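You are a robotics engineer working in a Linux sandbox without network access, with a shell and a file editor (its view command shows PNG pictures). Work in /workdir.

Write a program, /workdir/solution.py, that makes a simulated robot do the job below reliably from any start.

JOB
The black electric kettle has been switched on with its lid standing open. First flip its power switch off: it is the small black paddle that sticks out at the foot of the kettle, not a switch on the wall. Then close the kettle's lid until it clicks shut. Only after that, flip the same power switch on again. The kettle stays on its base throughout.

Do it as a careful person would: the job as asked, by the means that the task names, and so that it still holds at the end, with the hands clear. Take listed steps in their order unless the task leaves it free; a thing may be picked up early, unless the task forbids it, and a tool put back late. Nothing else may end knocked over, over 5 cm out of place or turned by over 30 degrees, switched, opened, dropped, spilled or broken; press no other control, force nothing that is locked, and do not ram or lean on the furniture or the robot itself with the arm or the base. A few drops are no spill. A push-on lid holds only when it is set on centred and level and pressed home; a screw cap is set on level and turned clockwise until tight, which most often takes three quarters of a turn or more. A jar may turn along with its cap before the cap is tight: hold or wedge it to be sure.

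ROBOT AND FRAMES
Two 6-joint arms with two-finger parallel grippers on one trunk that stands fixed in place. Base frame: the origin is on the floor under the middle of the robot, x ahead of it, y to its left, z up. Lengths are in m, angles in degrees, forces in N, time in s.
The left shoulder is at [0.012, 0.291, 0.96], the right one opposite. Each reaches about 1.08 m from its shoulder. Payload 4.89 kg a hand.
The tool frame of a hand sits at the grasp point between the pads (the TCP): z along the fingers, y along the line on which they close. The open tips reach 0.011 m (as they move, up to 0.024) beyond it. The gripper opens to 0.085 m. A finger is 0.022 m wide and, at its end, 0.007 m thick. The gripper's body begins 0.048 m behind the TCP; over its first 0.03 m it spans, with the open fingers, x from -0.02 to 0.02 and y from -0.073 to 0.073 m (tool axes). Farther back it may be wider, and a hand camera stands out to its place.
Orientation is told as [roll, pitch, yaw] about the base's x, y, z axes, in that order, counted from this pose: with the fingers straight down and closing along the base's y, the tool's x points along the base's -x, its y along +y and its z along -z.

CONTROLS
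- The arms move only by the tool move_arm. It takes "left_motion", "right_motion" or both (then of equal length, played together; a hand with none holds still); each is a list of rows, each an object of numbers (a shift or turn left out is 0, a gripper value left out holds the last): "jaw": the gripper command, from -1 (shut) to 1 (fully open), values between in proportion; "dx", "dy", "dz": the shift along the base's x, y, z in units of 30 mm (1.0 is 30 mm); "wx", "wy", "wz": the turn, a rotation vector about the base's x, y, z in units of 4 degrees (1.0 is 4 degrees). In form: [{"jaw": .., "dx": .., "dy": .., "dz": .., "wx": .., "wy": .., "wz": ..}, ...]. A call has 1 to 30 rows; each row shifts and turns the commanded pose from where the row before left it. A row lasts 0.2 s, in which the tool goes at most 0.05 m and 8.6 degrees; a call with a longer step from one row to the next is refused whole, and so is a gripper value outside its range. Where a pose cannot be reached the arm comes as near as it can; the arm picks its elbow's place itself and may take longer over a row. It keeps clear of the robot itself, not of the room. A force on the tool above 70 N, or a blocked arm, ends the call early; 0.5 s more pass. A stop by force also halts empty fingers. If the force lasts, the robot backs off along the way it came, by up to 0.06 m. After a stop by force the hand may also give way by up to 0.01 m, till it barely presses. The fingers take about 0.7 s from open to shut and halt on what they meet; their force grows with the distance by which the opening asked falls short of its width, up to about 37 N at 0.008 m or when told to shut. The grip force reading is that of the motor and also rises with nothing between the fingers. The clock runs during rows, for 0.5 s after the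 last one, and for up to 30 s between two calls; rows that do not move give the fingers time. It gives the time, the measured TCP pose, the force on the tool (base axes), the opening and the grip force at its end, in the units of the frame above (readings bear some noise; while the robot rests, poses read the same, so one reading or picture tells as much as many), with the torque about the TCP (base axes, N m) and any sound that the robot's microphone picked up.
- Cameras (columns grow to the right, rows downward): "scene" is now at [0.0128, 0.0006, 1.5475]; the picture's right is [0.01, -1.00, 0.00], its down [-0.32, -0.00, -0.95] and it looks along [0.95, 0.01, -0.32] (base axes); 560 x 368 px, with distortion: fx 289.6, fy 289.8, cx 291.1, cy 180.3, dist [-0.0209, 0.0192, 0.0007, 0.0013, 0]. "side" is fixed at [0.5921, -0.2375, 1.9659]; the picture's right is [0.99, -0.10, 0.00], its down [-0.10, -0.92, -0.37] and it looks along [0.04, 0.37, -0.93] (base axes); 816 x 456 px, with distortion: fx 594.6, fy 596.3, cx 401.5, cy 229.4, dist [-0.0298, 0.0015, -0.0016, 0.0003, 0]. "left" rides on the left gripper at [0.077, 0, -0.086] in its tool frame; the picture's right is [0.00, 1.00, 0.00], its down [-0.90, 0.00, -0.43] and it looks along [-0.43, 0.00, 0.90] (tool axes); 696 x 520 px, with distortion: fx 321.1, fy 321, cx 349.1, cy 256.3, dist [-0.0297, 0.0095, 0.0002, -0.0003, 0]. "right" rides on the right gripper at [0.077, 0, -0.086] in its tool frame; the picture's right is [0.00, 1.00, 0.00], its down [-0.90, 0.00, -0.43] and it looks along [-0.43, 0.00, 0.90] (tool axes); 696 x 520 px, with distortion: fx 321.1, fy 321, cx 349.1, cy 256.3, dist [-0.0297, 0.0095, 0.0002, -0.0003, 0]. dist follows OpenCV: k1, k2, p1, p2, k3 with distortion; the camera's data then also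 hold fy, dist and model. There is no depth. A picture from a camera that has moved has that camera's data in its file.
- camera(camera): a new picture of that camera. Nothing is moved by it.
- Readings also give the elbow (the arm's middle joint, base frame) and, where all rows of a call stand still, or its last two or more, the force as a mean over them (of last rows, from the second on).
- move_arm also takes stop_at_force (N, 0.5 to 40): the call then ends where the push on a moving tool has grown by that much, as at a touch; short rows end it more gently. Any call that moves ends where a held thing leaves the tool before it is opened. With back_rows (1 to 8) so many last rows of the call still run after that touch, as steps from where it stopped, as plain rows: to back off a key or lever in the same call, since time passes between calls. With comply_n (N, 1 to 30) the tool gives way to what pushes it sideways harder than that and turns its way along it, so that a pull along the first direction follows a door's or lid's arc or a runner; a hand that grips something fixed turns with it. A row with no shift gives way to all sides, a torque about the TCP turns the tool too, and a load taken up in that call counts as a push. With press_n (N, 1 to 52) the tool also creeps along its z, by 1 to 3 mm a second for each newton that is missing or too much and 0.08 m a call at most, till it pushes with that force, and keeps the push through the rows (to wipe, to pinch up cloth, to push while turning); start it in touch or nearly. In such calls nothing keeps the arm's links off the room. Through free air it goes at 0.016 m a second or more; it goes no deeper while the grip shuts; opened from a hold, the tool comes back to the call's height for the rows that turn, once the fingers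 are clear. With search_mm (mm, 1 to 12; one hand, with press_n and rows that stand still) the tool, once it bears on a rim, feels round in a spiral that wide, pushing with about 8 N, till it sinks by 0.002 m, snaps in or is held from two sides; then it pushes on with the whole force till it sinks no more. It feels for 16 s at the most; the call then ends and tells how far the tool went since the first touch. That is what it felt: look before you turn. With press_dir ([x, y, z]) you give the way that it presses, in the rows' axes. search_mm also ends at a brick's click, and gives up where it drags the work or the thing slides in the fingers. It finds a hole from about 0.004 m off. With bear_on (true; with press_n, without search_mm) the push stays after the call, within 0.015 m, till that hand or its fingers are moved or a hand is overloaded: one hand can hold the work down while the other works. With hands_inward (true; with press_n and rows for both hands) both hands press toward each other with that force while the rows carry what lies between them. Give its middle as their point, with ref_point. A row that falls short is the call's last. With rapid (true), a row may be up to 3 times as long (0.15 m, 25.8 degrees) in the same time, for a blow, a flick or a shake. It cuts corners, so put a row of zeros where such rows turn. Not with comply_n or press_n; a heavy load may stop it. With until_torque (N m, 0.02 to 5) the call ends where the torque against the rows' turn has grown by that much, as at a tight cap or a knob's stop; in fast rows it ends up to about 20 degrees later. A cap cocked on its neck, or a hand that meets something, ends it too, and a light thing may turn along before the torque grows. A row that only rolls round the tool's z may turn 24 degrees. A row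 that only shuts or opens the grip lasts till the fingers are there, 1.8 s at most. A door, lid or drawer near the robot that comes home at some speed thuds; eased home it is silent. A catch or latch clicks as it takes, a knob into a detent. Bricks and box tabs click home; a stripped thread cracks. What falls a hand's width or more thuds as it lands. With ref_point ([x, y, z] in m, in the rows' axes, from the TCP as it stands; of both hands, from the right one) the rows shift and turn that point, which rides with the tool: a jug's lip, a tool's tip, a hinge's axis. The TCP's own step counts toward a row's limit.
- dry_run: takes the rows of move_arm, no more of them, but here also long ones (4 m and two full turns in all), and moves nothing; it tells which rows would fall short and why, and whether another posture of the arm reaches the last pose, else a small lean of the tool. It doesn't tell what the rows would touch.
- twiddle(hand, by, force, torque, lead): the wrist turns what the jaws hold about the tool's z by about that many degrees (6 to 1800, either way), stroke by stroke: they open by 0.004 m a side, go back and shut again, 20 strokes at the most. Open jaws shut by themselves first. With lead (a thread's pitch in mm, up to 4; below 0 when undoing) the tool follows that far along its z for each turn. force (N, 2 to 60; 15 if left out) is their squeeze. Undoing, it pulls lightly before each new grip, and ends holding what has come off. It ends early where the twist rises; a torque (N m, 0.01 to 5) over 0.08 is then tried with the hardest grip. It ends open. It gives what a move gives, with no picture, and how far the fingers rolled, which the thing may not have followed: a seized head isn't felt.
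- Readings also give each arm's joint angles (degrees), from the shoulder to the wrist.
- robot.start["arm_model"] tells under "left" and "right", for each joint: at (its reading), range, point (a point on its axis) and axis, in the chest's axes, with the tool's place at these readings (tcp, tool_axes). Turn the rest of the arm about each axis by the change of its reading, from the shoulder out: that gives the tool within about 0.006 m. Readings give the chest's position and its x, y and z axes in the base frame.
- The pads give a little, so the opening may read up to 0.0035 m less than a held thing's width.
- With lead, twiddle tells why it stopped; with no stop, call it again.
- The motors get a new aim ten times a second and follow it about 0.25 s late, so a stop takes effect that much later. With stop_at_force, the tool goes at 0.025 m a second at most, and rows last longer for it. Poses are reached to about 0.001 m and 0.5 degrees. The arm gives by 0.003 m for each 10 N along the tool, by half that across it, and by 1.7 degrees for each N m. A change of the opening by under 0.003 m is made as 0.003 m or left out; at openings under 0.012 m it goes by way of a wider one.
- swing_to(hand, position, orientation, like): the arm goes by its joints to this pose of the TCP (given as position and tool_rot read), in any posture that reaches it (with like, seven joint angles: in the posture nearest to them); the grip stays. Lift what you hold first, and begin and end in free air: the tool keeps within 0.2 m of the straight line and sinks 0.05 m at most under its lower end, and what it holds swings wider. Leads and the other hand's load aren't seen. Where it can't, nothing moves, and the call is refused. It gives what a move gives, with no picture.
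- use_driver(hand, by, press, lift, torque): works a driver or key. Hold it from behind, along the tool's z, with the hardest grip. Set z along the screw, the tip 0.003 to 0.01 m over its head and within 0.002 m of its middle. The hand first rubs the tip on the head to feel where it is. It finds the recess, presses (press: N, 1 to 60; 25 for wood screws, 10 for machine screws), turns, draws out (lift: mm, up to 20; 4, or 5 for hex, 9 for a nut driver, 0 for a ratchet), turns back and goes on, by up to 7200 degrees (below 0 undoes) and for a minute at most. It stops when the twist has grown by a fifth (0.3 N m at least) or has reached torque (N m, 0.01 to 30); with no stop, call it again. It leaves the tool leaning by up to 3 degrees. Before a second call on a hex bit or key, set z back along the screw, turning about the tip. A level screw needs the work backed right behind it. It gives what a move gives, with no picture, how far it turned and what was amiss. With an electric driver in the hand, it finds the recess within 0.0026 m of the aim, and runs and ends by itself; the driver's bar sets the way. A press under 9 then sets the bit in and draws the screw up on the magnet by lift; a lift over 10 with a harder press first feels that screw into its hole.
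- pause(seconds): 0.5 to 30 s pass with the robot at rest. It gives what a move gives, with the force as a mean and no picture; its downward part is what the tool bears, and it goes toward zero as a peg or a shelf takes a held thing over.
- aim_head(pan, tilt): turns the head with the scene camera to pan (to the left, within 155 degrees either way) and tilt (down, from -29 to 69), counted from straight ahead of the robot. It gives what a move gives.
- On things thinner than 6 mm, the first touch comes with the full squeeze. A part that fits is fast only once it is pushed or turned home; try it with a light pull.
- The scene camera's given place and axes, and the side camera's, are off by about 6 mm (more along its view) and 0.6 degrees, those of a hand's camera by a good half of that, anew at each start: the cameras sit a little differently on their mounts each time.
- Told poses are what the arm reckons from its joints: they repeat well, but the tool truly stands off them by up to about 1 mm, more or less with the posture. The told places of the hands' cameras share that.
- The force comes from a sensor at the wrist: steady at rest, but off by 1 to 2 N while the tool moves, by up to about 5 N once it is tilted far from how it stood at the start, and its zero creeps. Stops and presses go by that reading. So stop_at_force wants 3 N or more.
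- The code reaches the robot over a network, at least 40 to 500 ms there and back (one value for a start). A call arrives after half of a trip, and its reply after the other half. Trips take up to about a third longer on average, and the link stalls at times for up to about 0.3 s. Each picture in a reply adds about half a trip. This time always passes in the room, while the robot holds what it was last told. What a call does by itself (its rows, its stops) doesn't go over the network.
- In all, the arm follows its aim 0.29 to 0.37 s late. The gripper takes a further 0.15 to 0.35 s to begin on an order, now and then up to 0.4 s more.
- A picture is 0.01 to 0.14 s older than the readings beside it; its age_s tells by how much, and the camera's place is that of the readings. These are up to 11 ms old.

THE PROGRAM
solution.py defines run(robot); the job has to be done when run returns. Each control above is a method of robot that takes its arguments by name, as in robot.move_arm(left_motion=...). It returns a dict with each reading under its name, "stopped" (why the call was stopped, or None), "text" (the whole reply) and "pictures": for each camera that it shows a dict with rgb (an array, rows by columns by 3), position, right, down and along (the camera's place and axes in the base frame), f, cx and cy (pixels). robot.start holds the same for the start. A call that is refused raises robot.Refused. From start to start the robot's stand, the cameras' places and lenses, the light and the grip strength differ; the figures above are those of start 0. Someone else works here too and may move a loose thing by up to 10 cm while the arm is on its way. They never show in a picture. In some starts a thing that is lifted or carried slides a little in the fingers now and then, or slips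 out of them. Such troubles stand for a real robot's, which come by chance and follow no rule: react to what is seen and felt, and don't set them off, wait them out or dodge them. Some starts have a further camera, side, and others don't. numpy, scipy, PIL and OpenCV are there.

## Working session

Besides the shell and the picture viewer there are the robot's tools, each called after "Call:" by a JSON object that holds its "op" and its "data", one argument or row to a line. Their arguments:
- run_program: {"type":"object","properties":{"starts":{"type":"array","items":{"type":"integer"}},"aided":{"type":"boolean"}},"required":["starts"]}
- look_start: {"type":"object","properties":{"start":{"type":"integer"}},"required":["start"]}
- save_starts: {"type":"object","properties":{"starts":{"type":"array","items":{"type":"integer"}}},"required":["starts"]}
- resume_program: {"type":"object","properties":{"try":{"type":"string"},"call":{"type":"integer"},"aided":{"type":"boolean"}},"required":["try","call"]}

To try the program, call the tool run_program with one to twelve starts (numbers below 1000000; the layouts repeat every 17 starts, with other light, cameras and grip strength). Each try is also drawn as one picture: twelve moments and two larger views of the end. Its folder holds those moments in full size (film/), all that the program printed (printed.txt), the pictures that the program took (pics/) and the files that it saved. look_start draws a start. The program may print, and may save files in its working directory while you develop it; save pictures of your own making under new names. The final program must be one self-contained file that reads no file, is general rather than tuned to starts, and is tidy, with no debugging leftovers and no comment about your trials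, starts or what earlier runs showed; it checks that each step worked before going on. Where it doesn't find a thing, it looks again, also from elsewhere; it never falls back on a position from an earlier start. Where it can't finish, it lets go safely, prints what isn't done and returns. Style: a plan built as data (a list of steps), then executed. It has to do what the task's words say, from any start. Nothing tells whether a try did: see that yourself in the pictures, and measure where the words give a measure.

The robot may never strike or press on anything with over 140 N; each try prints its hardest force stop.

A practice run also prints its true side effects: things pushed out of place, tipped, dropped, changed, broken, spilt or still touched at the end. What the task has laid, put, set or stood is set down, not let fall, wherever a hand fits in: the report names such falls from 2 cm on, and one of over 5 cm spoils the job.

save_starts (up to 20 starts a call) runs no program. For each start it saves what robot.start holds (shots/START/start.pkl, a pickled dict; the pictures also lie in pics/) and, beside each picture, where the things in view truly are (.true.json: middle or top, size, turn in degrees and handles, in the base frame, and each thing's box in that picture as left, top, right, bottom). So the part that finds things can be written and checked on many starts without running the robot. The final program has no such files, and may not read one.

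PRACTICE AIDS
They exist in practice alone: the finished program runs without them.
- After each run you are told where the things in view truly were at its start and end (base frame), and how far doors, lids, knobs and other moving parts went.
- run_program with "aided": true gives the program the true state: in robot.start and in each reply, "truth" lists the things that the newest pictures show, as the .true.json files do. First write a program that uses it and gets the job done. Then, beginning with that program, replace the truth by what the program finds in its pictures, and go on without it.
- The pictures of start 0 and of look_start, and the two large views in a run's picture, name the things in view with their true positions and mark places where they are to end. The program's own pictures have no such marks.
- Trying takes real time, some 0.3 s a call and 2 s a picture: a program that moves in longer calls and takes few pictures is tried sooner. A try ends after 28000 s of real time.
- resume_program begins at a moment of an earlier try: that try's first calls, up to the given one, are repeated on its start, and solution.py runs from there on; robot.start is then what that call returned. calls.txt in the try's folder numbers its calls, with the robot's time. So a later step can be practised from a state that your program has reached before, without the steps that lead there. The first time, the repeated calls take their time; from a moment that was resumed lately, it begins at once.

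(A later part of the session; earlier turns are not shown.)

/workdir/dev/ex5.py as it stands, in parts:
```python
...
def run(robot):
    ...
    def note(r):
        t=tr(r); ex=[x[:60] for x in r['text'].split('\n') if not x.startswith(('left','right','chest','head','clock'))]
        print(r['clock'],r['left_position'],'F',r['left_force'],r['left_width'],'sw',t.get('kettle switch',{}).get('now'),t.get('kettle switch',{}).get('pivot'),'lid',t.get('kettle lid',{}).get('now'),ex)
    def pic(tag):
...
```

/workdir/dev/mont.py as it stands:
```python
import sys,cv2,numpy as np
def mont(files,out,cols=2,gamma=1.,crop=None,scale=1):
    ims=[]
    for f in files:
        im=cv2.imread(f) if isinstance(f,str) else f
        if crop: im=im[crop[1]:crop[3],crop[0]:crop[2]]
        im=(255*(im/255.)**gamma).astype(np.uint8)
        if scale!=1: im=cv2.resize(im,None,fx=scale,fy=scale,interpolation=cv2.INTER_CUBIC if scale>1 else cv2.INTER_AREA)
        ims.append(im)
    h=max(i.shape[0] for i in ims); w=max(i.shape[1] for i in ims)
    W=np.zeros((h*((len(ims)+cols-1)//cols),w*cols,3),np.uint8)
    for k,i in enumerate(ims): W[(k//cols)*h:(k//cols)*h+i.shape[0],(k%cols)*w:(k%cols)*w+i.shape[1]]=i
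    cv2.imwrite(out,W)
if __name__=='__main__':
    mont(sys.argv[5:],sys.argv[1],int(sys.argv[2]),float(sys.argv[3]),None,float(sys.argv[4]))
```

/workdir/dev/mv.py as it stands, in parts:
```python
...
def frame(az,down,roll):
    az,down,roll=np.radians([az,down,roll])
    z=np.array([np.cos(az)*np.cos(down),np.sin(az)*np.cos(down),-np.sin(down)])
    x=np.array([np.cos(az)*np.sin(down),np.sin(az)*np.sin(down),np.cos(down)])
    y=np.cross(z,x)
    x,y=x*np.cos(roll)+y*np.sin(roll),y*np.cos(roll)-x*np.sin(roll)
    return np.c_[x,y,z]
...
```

```bash
cd /workdir/dev; cat > p1_head.py <<'E'
"""Switch the kettle off, click its lid shut, and switch it on again.

The kettle is found by the lamp on its paddle and measured by fitting a model of its outline to
pictures of the left hand's camera. The left hand pinches the paddle and turns it about its pivot;
it tips the lid over with the fingertips and presses it home. Lengths are in m, angles in degrees.
"""
import itertools
from collections import namedtuple

import cv2
import numpy as np
from scipy.spatial.transform import Rotation

UP = np.array([0.0, 0.0, 1.0])

# The kettle's shape. Its frame has the origin on its axis at the worktop's level and x towards
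# the spout.
BASE_RADIUS, BASE_LEVELS = 0.0895, (0.002, 0.015)
BODY_FOOT, BODY_TOP = (0.035, 0.075), (0.205, 0.059)        # height, radius
HANDLE_OUT, HANDLE_LEVELS, HANDLE_RADIUS = 0.127, (0.075, 0.185), 0.013
HINGE = np.array([-0.0645, 0.0, 0.215])
LID_MIDDLE, LID_RADIUS, LID_LENGTH, LID_LEVEL = 0.060, 0.058, 0.105, 0.0
KNOB_TOP, KNOB_RADIUS = np.array([0.075, 0.0, 0.025]), 0.011   # in the lid's frame
LID_OPEN, LID_SHUT = 82.0, 0.0
PADDLE_BEARING, PIVOT_OUT, PIVOT_LEVEL = 120.0, 0.0745, 0.039
PLATE_SPAN, PLATE_WIDTH, PLATE_THICKNESS, STEM_WIDTH = (0.027, 0.055), 0.026, 0.005, 0.010
LAMP = np.array([0.037, 0.0, 0.003])                           # in the paddle's frame
LAMP_RADIUS = 0.003
SWITCH_ON, SWITCH_OFF = 14.0, 0.0                              # the paddle's droop

# The gripper, in its tool frame.
PAD_HALF_WIDTH, PAD_THICKNESS, PAD_SPAN = 0.011, 0.007, (-0.0265, 0.011)   # fully open
FULL_OPENING = 0.085
CAMERA_PLACE, CAMERA_LOOK = np.array([0.077, 0.0, -0.086]), np.array([-0.43, 0.0, 0.903])

E
cat > p2_see.py <<'E'

class NotDone(Exception):
    """A step can't be finished."""


# ---------------------------------------------------------------------------------------- geometry

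def unit(vectors):
    return vectors / np.linalg.norm(vectors, axis=-1, keepdims=True)


def turn(axis, degrees):
    return Rotation.from_euler(axis, degrees, degrees=True).as_matrix()


def heading(vector):
    return np.degrees(np.arctan2(vector[1], vector[0]))


class Frame(namedtuple("Frame", "origin axes")):
    """A place and three axes (as columns)."""

    def point(self, local):
        return self.origin + np.asarray(local) @ self.axes.T

    def child(self, frame):
        return Frame(self.point(frame.origin), self.axes @ frame.axes)


def lid_frame(angle):
    """The lid in the kettle's frame: x from the hinge to the front edge, z out of its top."""
    return Frame(HINGE, turn("y", -angle))


def paddle_frame(droop):
    """The paddle in the kettle's frame: x from the pivot to its end, y along the pivot."""
    bearing = turn("z", PADDLE_BEARING)
    return Frame(bearing @ [PIVOT_OUT, 0.0, PIVOT_LEVEL], bearing @ turn("y", droop))


# ---------------------------------------------------------------------------------------- pictures

# A fit is a vector: the kettle's place and yaw, how far its base lies off its axis, and the
# error of the hand camera's mounting (shift in m and turn in radians, in the camera's axes).
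PLACE, YAW, BASE_SHIFT, MOUNT_SHIFT, MOUNT_TURN = slice(0, 3), 3, slice(4, 6), slice(6, 9), slice(9, 12)
FIT_SIZE = 12
EDGE_BINS = 8


def kettle_frame(fit):
    return Frame(fit[PLACE], turn("z", fit[YAW]))


class View:
    """A picture with its camera; tool is given for the left hand's, taken with open fingers."""

    def __init__(self, picture, tool=None):
        self.rgb = np.asarray(picture["rgb"], np.float32)
        self.eye = np.asarray(picture["position"], float)
        self.axes = np.array([picture["right"], picture["down"], picture["along"]], float)
        self.focal = np.array([picture["f"], picture.get("fy", picture["f"])])
        self.centre = np.array([picture["cx"], picture["cy"]])
        self.lens = np.asarray(picture.get("dist", np.zeros(5)), float)
        self.tool = tool
        if tool is not None:
            self.shade = cv2.GaussianBlur(np.log(self.rgb + 15.0), (0, 0), 0.9)
        self._edge_maps = None

    def project(self, points, fits=np.zeros(FIT_SIZE)):
        """Pixels of points (..., N, 3), with the mounting error of fits (..., FIT_SIZE)."""
        q = (points - self.eye) @ self.axes.T - fits[..., None, MOUNT_SHIFT]
        q = q + np.cross(fits[..., None, MOUNT_TURN], q)
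        depth = np.maximum(q[..., 2], 0.01)
        x, y = q[..., 0] / depth, q[..., 1] / depth
        k1, k2, p1, p2, k3 = self.lens
        r2 = np.minimum(x * x + y * y, 4.0)
        radial = 1 + r2 * (k1 + r2 * (k2 + r2 * k3))
        bent = np.stack([x * radial + 2 * p1 * x * y + p2 * (r2 + 2 * x * x),
                         y * radial + 2 * p2 * x * y + p1 * (r2 + 2 * y * y)], -1)
        return bent * self.focal + self.centre

    def rays(self, pixels):
        plain = (np.reshape(pixels, (-1, 1, 2)) - self.centre) / self.focal
        plain = cv2.undistortPoints(plain, np.eye(3), self.lens).reshape(-1, 2)
        return unit(np.c_[plain, np.ones(len(plain))] @ self.axes)

    def holds(self, pixels, margin=0):
        size = np.array(self.rgb.shape[1::-1])
        return np.all((pixels >= margin) & (pixels <= size - 1 - margin), axis=-1)

    def edge_maps(self):
        """For each direction, how much more of an edge there is at a pixel than round about."""
        if self._edge_maps is None:
            gx, gy = (cv2.Sobel(self.shade, cv2.CV_32F, *d, scale=1 / 8) for d in ((1, 0), (0, 1)))
            xx, yy, xy = (cv2.transform(p, np.ones((1, 3))) for p in (gx * gx, gy * gy, gx * gy))
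            scale = 1 / (xx + yy + 0.05 ** 2)
            maps = []
            for angle in np.arange(EDGE_BINS) * np.pi / EDGE_BINS:
                c, s = float(np.cos(angle)), float(np.sin(angle))
                edge = ((c * c * xx + s * s * yy + 2 * c * s * xy) * scale) ** 3
                maps.append(cv2.GaussianBlur(edge, (0, 0), 1.5) - cv2.blur(edge, (21, 21)))
            self._edge_maps = np.array(maps)
        return self._edge_maps


# ---------------------------------------------------------------------------------------- the lamp

def bright_spots(rgb, radius, count):
    """Pixels and contrasts of the most distinct lone bright dots that have a blue glow."""
    size = 2 * radius + 1
    light = cv2.GaussianBlur(rgb[..., 1] + rgb[..., 2], (0, 0), radius / 6) / 2
    around = cv2.dilate(light, cv2.circle(np.zeros((size, size), np.uint8), (radius, radius), radius, 1))
    contrast = (light - around) / (around + 25)
    blue = rgb[..., 2] - rgb[..., 0]
    glow = cv2.GaussianBlur(blue, (0, 0), 0.6 * radius) - cv2.blur(blue, (4 * size + 1,) * 2)
    peak = contrast == cv2.dilate(contrast, np.ones((size, size), np.uint8))
    rows, columns = np.nonzero(peak & (contrast > 0.3) & (glow > 1.0))
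    best = np.argsort(-contrast[rows, columns])[:count]
    return np.c_[columns, rows][best].astype(float), contrast[rows, columns][best]


def lamp_near(view, point, slack, fit):
    """The pixel of the lit lamp within slack of the point, or None."""
    scale = view.focal[0] / np.linalg.norm(point - view.eye)
    expected = view.project(point[None], fit)[0]
    if not view.holds(expected):
        return None
    radius = int(max(4, round(2 * LAMP_RADIUS * scale)))
    half = int(slack * scale) + 5 * radius
    corner = np.maximum(expected.astype(int) - half, 0)
    patch = view.rgb[corner[1]:corner[1] + 2 * half, corner[0]:corner[0] + 2 * half]
    for spot in bright_spots(patch, radius, 5)[0]:
        if np.linalg.norm(spot + corner - expected) <= slack * scale:
            core = cv2.getRectSubPix(patch[..., 1].copy(), (2 * radius + 1,) * 2, tuple(spot))
            mass = cv2.moments(np.maximum(core - (core.max() + np.median(core)) / 2, 0))
            return spot + corner + np.array([mass["m10"], mass["m01"]]) / mass["m00"] - radius
    return None


def meeting_point(eyes, rays):
    across = np.eye(3) - rays[:, :, None] * rays[:, None, :]
    return np.linalg.lstsq(across.sum(0), np.einsum("nij,nj->i", across, eyes), rcond=None)[0]


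def lamp_candidates(views):
    """Places at which three views or more agree on a lamp, the most distinct first."""
    spots = [bright_spots(view.rgb, 4, 8) for view in views]
    seen = [(view.eye, view.rays(pixels), contrasts)
            for view, (pixels, contrasts) in zip(views, spots) if len(pixels)]
    found = {}
    for (eye_a, rays_a, _), (eye_b, rays_b, _) in itertools.combinations(seen, 2):
        for pair in itertools.product(rays_a, rays_b):
            point = meeting_point(np.array([eye_a, eye_b]), np.array(pair))
            agreeing = []
            for number, (eye, rays, _) in enumerate(seen):
                alignment = rays @ unit(point - eye)
                if alignment.max() > np.cos(np.radians(2.5)):
                    agreeing.append((number, int(alignment.argmax())))
            if len(agreeing) >= 3:
                found[tuple(agreeing)] = sum(seen[n][2][k] for n, k in agreeing)
    return [meeting_point(np.array([seen[n][0] for n, _ in agreeing]),
                          np.array([seen[n][1][k] for n, k in agreeing]))
            for agreeing in sorted(found, key=found.get, reverse=True)]


# ------------------------------------------------------------------------------------- the outline

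# Points on the expected edges, a second point a little farther along each edge, and the part's name.
Outline = namedtuple("Outline", "points ahead parts")


def line(start, end, count):
    shares = (np.arange(count)[:, None] + 0.5) / count
    start, end = np.asarray(start, float), np.asarray(end, float)
    points = start + shares * (end - start)
    return points, points + 0.001 * unit(end - start)


def arc(centre, radius, first, last, count):
    """Part of a circle about z."""
    angles = np.radians(np.linspace(first, last, count))
    return tuple(centre + radius * np.c_[np.cos(a), np.sin(a), 0 * a] for a in (angles, angles + 0.01))


def tube_sides(start, end, radii, eye, count):
    """The two lines along which a tube or cone ends, seen from the eye."""
    along = unit(np.subtract(end, start))
    sides = []
    for sign in (-1, 1):
        ends = []
        for centre, radius in zip(np.array([start, end]), radii):
            to_eye = eye - centre - along * ((eye - centre) @ along)
            share = min(radius / np.linalg.norm(to_eye), 0.9)
            outward = share * unit(to_eye) + sign * np.sqrt(1 - share ** 2) * np.cross(along, unit(to_eye))
            ends.append(centre + radius * outward)
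        sides.append(line(*ends, count))
    return sides


def box_sides(low, high, eye, count):
    """The edges of a box that lie between a face towards the eye and a face away from it."""
    bounds = np.array([low, high], float)
    facing = np.array([eye < bounds[0], eye > bounds[1]])
    sides = []
    for along, (i, j) in itertools.product(range(3), itertools.product((0, 1), repeat=2)):
        a, b = (along + 1) % 3, (along + 2) % 3
        if facing[i, a] != facing[j, b]:
            ends = bounds.copy()
            ends[:, a], ends[:, b] = bounds[i, a], bounds[j, b]
            sides.append((along, line(*ends, max(1, int(count * np.ptp(ends[:, along]) / np.ptp(bounds, axis=0).max())))))
    return sides


def gather(curves):
    """An Outline from (name, frame, (points, ahead)) entries."""
    return Outline(np.vstack([frame.point(curve[0]) for _, frame, curve in curves]),
                   np.vstack([frame.point(curve[1]) for _, frame, curve in curves]),
                   np.concatenate([[name] * len(curve[0]) for name, _, curve in curves]))


def kettle_outline(eye, lid_angle, droop):
    """The kettle's edges as an eye sees them, all in the kettle's frame."""
    plain, lid, paddle = Frame(np.zeros(3), np.eye(3)), lid_frame(lid_angle), paddle_frame(droop)
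    front = heading(eye)
    curves = [("base", plain, arc(UP * level, BASE_RADIUS, front - 55, front + 55, 24)) for level in BASE_LEVELS]
    curves += [("body", plain, side) for side in tube_sides(
        UP * BODY_FOOT[0], UP * BODY_TOP[0], (BODY_FOOT[1], BODY_TOP[1]), eye, 24)]
    grip = [[-HANDLE_OUT, 0.0, level] for level in HANDLE_LEVELS]
    curves += [("handle", plain, side) for side in tube_sides(*grip, (HANDLE_RADIUS,) * 2, eye, 18)]

    cut = np.degrees(np.arccos((LID_LENGTH - LID_MIDDLE) / LID_RADIUS))
    chord = LID_RADIUS * np.sin(np.radians(cut))
    curves += [("lid", lid, arc([LID_MIDDLE, 0.0, LID_LEVEL], LID_RADIUS, cut, 360 - cut, 48)),
               ("lid", lid, line([LID_LENGTH, -chord, LID_LEVEL], [LID_LENGTH, chord, LID_LEVEL], 12)),
               ("knob", lid, arc(KNOB_TOP, KNOB_RADIUS, 0, 330, 12))]

    paddle_eye = (eye - paddle.origin) @ paddle.axes
    plate = np.array([0.0, PLATE_WIDTH, PLATE_THICKNESS]) / 2
    stem = np.array([0.0, STEM_WIDTH, PLATE_THICKNESS]) / 2
    inner, outer = ([reach, 0.0, 0.0] for reach in PLATE_SPAN)
    curves += [("paddle", paddle, side) for _, side in box_sides(inner - plate, outer + plate, paddle_eye, 12)]
    curves += [("paddle", paddle, side) for along, side in box_sides([0.003, 0, 0] - stem, inner + stem, paddle_eye, 8)
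               if along == 0]
    return gather(curves)


def finger_outline(tool):
    """The edges of the open fingers' pads, in the base frame."""
    root, tip = PAD_SPAN
    curves = []
    for sign in (-1, 1):
        inner, outer = sign * FULL_OPENING / 2, sign * (FULL_OPENING / 2 + PAD_THICKNESS)
        corners = [[-PAD_HALF_WIDTH, inner, root + 0.01], [-PAD_HALF_WIDTH, inner, tip], [PAD_HALF_WIDTH, inner, tip],
                   [PAD_HALF_WIDTH, outer, tip], [PAD_HALF_WIDTH, outer, root], [PAD_HALF_WIDTH, inner, root],
                   [PAD_HALF_WIDTH, inner, tip]]
        curves += [("finger", tool, line(start, end, count))
                   for start, end, count in zip(corners, corners[1:], (8, 8, 5, 10, 5, 10))]
    return gather(curves)


def behind_gripper(view, pixels, fit):
    """Which pixels the open gripper covers."""
    inner = FULL_OPENING / 2
    boxes = [[(-0.012, 0.012), (sign * (inner - 0.001), sign * (inner + 0.014)), (-0.03, 0.013)] for sign in (-1, 1)]
    boxes += [[(-0.018, 0.018), (sign * (inner - 0.003), sign * 0.08), (-0.055, -0.02)] for sign in (-1, 1)]
    boxes += [[(-0.02, 0.02), (-0.073, 0.073), (-0.07, -0.046)]]
    covered = np.zeros(view.rgb.shape[:2], np.uint8)
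    for box in boxes:
        corners = view.project(view.tool.point(list(itertools.product(*box))), fit)
        cv2.fillConvexPoly(covered, cv2.convexHull(corners.astype(np.int32)), 1)
    column, row = np.clip(pixels, 0, np.array(covered.shape[::-1]) - 1).astype(int).T
    return covered[row, column] > 0


def outline_in(view, fit, lid_angle, droop):
    """The kettle's outline as far as this view shows it."""
    kettle = kettle_frame(fit)
    outline = kettle_outline((view.eye - kettle.origin) @ kettle.axes, lid_angle, droop)
    pixels = to_pixels(view, outline.points, outline.parts, fit)
    shown = view.holds(pixels, 4) & ~behind_gripper(view, pixels, fit)
    return Outline(*(field[shown] for field in outline))


def to_pixels(view, points, parts, fits):
    """Where outline points fall in the view, for one fit or for a row of them."""
    yaw = np.radians(fits[..., YAW, None])
    x, y, z = points.T
    placed = np.stack([np.cos(yaw) * x - np.sin(yaw) * y, np.sin(yaw) * x + np.cos(yaw) * y, z + 0 * yaw], -1)
    placed += fits[..., None, PLACE]
    placed[..., parts == "base", :2] += fits[..., None, BASE_SHIFT]
    placed[..., parts == "finger", :] = points[parts == "finger"]
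    return view.project(placed, fits)


def pixels_and_normals(view, outline, fit):
    pixels = to_pixels(view, outline.points, outline.parts, fit)
    along = unit(to_pixels(view, outline.ahead, outline.parts, fit) - pixels + 1e-9)
    return pixels, along[:, ::-1] * [1, -1]


def agreement(view, outline, fits):
    """How well the outline lies on the view's edges for each of a row of like fits."""
    normals = pixels_and_normals(view, outline, fits.mean(0))[1]
    bins = np.round(np.arctan2(normals[:, 1], normals[:, 0]) / np.pi * EDGE_BINS).astype(int) % EDGE_BINS
    pixels = np.round(to_pixels(view, outline.points, outline.parts, fits)).astype(int)
    inside = view.holds(pixels)
    pixels[~inside] = 0
    return (view.edge_maps()[bins, pixels[..., 1], pixels[..., 0]] * inside).sum(-1)


def nearest_edges(view, pixels, normals, reach):
    """For each outline pixel, the way along its normal to the likeliest edge and that edge's weight (0 to 1)."""
    steps = np.arange(-reach - 1, reach + 1.1, 0.5)
    profiles = 0
    for aside in (-1.5, 0, 1.5):
        probes = ((pixels + aside * normals[:, ::-1] * [1, -1])[:, None] + steps[:, None] * normals[:, None])
        profiles = profiles + cv2.remap(view.shade, probes.astype(np.float32), None, cv2.INTER_LINEAR,
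                                        borderMode=cv2.BORDER_REPLICATE) / 3
    slope = np.linalg.norm(profiles[:, 2:] - profiles[:, :-2], axis=-1)
    left, middle, right = slope[:, :-2], slope[:, 1:-1], slope[:, 2:]
    weight = middle ** 2 / (middle ** 2 + 0.05 ** 2) * ((middle >= left) & (middle > right))
    offsets = steps[2:-2] + 0.25 * (right - left) / np.maximum(2 * middle - left - right, 1e-6)
    best = np.argmax(weight * np.exp(-(steps[2:-2] / reach) ** 2), axis=1)[:, None]
    weight = np.take_along_axis(weight, best, 1)[:, 0]
    return np.where(weight > 0, np.take_along_axis(offsets, best, 1)[:, 0], 0.0), weight
E
cat > t_over.py <<'E'
import sys,pickle
exec(open('p1_head.py').read()+open('p2_see.py').read())
from mont import mont
def draw(view,outs,fit,crop=None):
    im=(255*(view.rgb[:,:,::-1]/255)**.6).astype(np.uint8); im=cv2.resize(im,None,fx=2,fy=2,interpolation=cv2.INTER_CUBIC)
    for o in outs:
        for p in to_pixels(view,o.points,o.parts,fit): cv2.circle(im,tuple(np.round((p*2+.5)*8).astype(int)),8,(0,0,255),-1,cv2.LINE_AA,3)
    return im if crop is None else im[crop[1]*2:crop[3]*2,crop[0]*2:crop[2]*2]
def grid(fit,**ax):
    idx=[int(k[1:]) for k in ax]; G=np.array(list(itertools.product(*ax.values()))); F=np.tile(fit,(len(G),1)); F[:,idx]+=G; return F
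def truefit(sh):
    t=sh['truth']; fit=np.zeros(12); fit[:3]=np.array(t['kettle switch']['pivot'])-paddle_frame(0).origin
    return fit,t['kettle lid']['now'],t['kettle switch']['now']
if __name__=='__main__':
    s={x['tag']:x for x in pickle.load(open('../runs/008_start2/shots.pkl','rb'))}
    ims=[]
    for tag in ('k1','k2','off_near','lid_front','shut_front','shut_side'):
        sh=s[tag]; v=View(sh['cam'],Frame(*sh['pose'])); fit,lid,sw=truefit(sh)
        F=grid(fit,i6=np.arange(-9,9.1)/1e3,i7=np.arange(-9,9.1)/1e3,i8=np.arange(-8,8.1,2)/1e3); fo=finger_outline(v.tool)
        a=agreement(v,fo,F); fit=F[a.argmax()]; print(tag,fit[6:9]*1000,a.max())
        ims.append(draw(v,[outline_in(v,fit,lid,sw),fo],fit,(130,50,570,450)))
    mont(ims[:4],'../pics/m5.png',2)
E
python3 t_over.py
```

```text
k1 [-2.  2.  8.] 15.999397
k2 [-3.  1.  8.] 16.701008
off_near [-2.  3.  8.] 16.721903
lid_front [-2.  2.  6.] 17.692629
shut_front [-2.  2.  6.] 20.343119
shut_side [-3.  1.  8.] 18.011755
```

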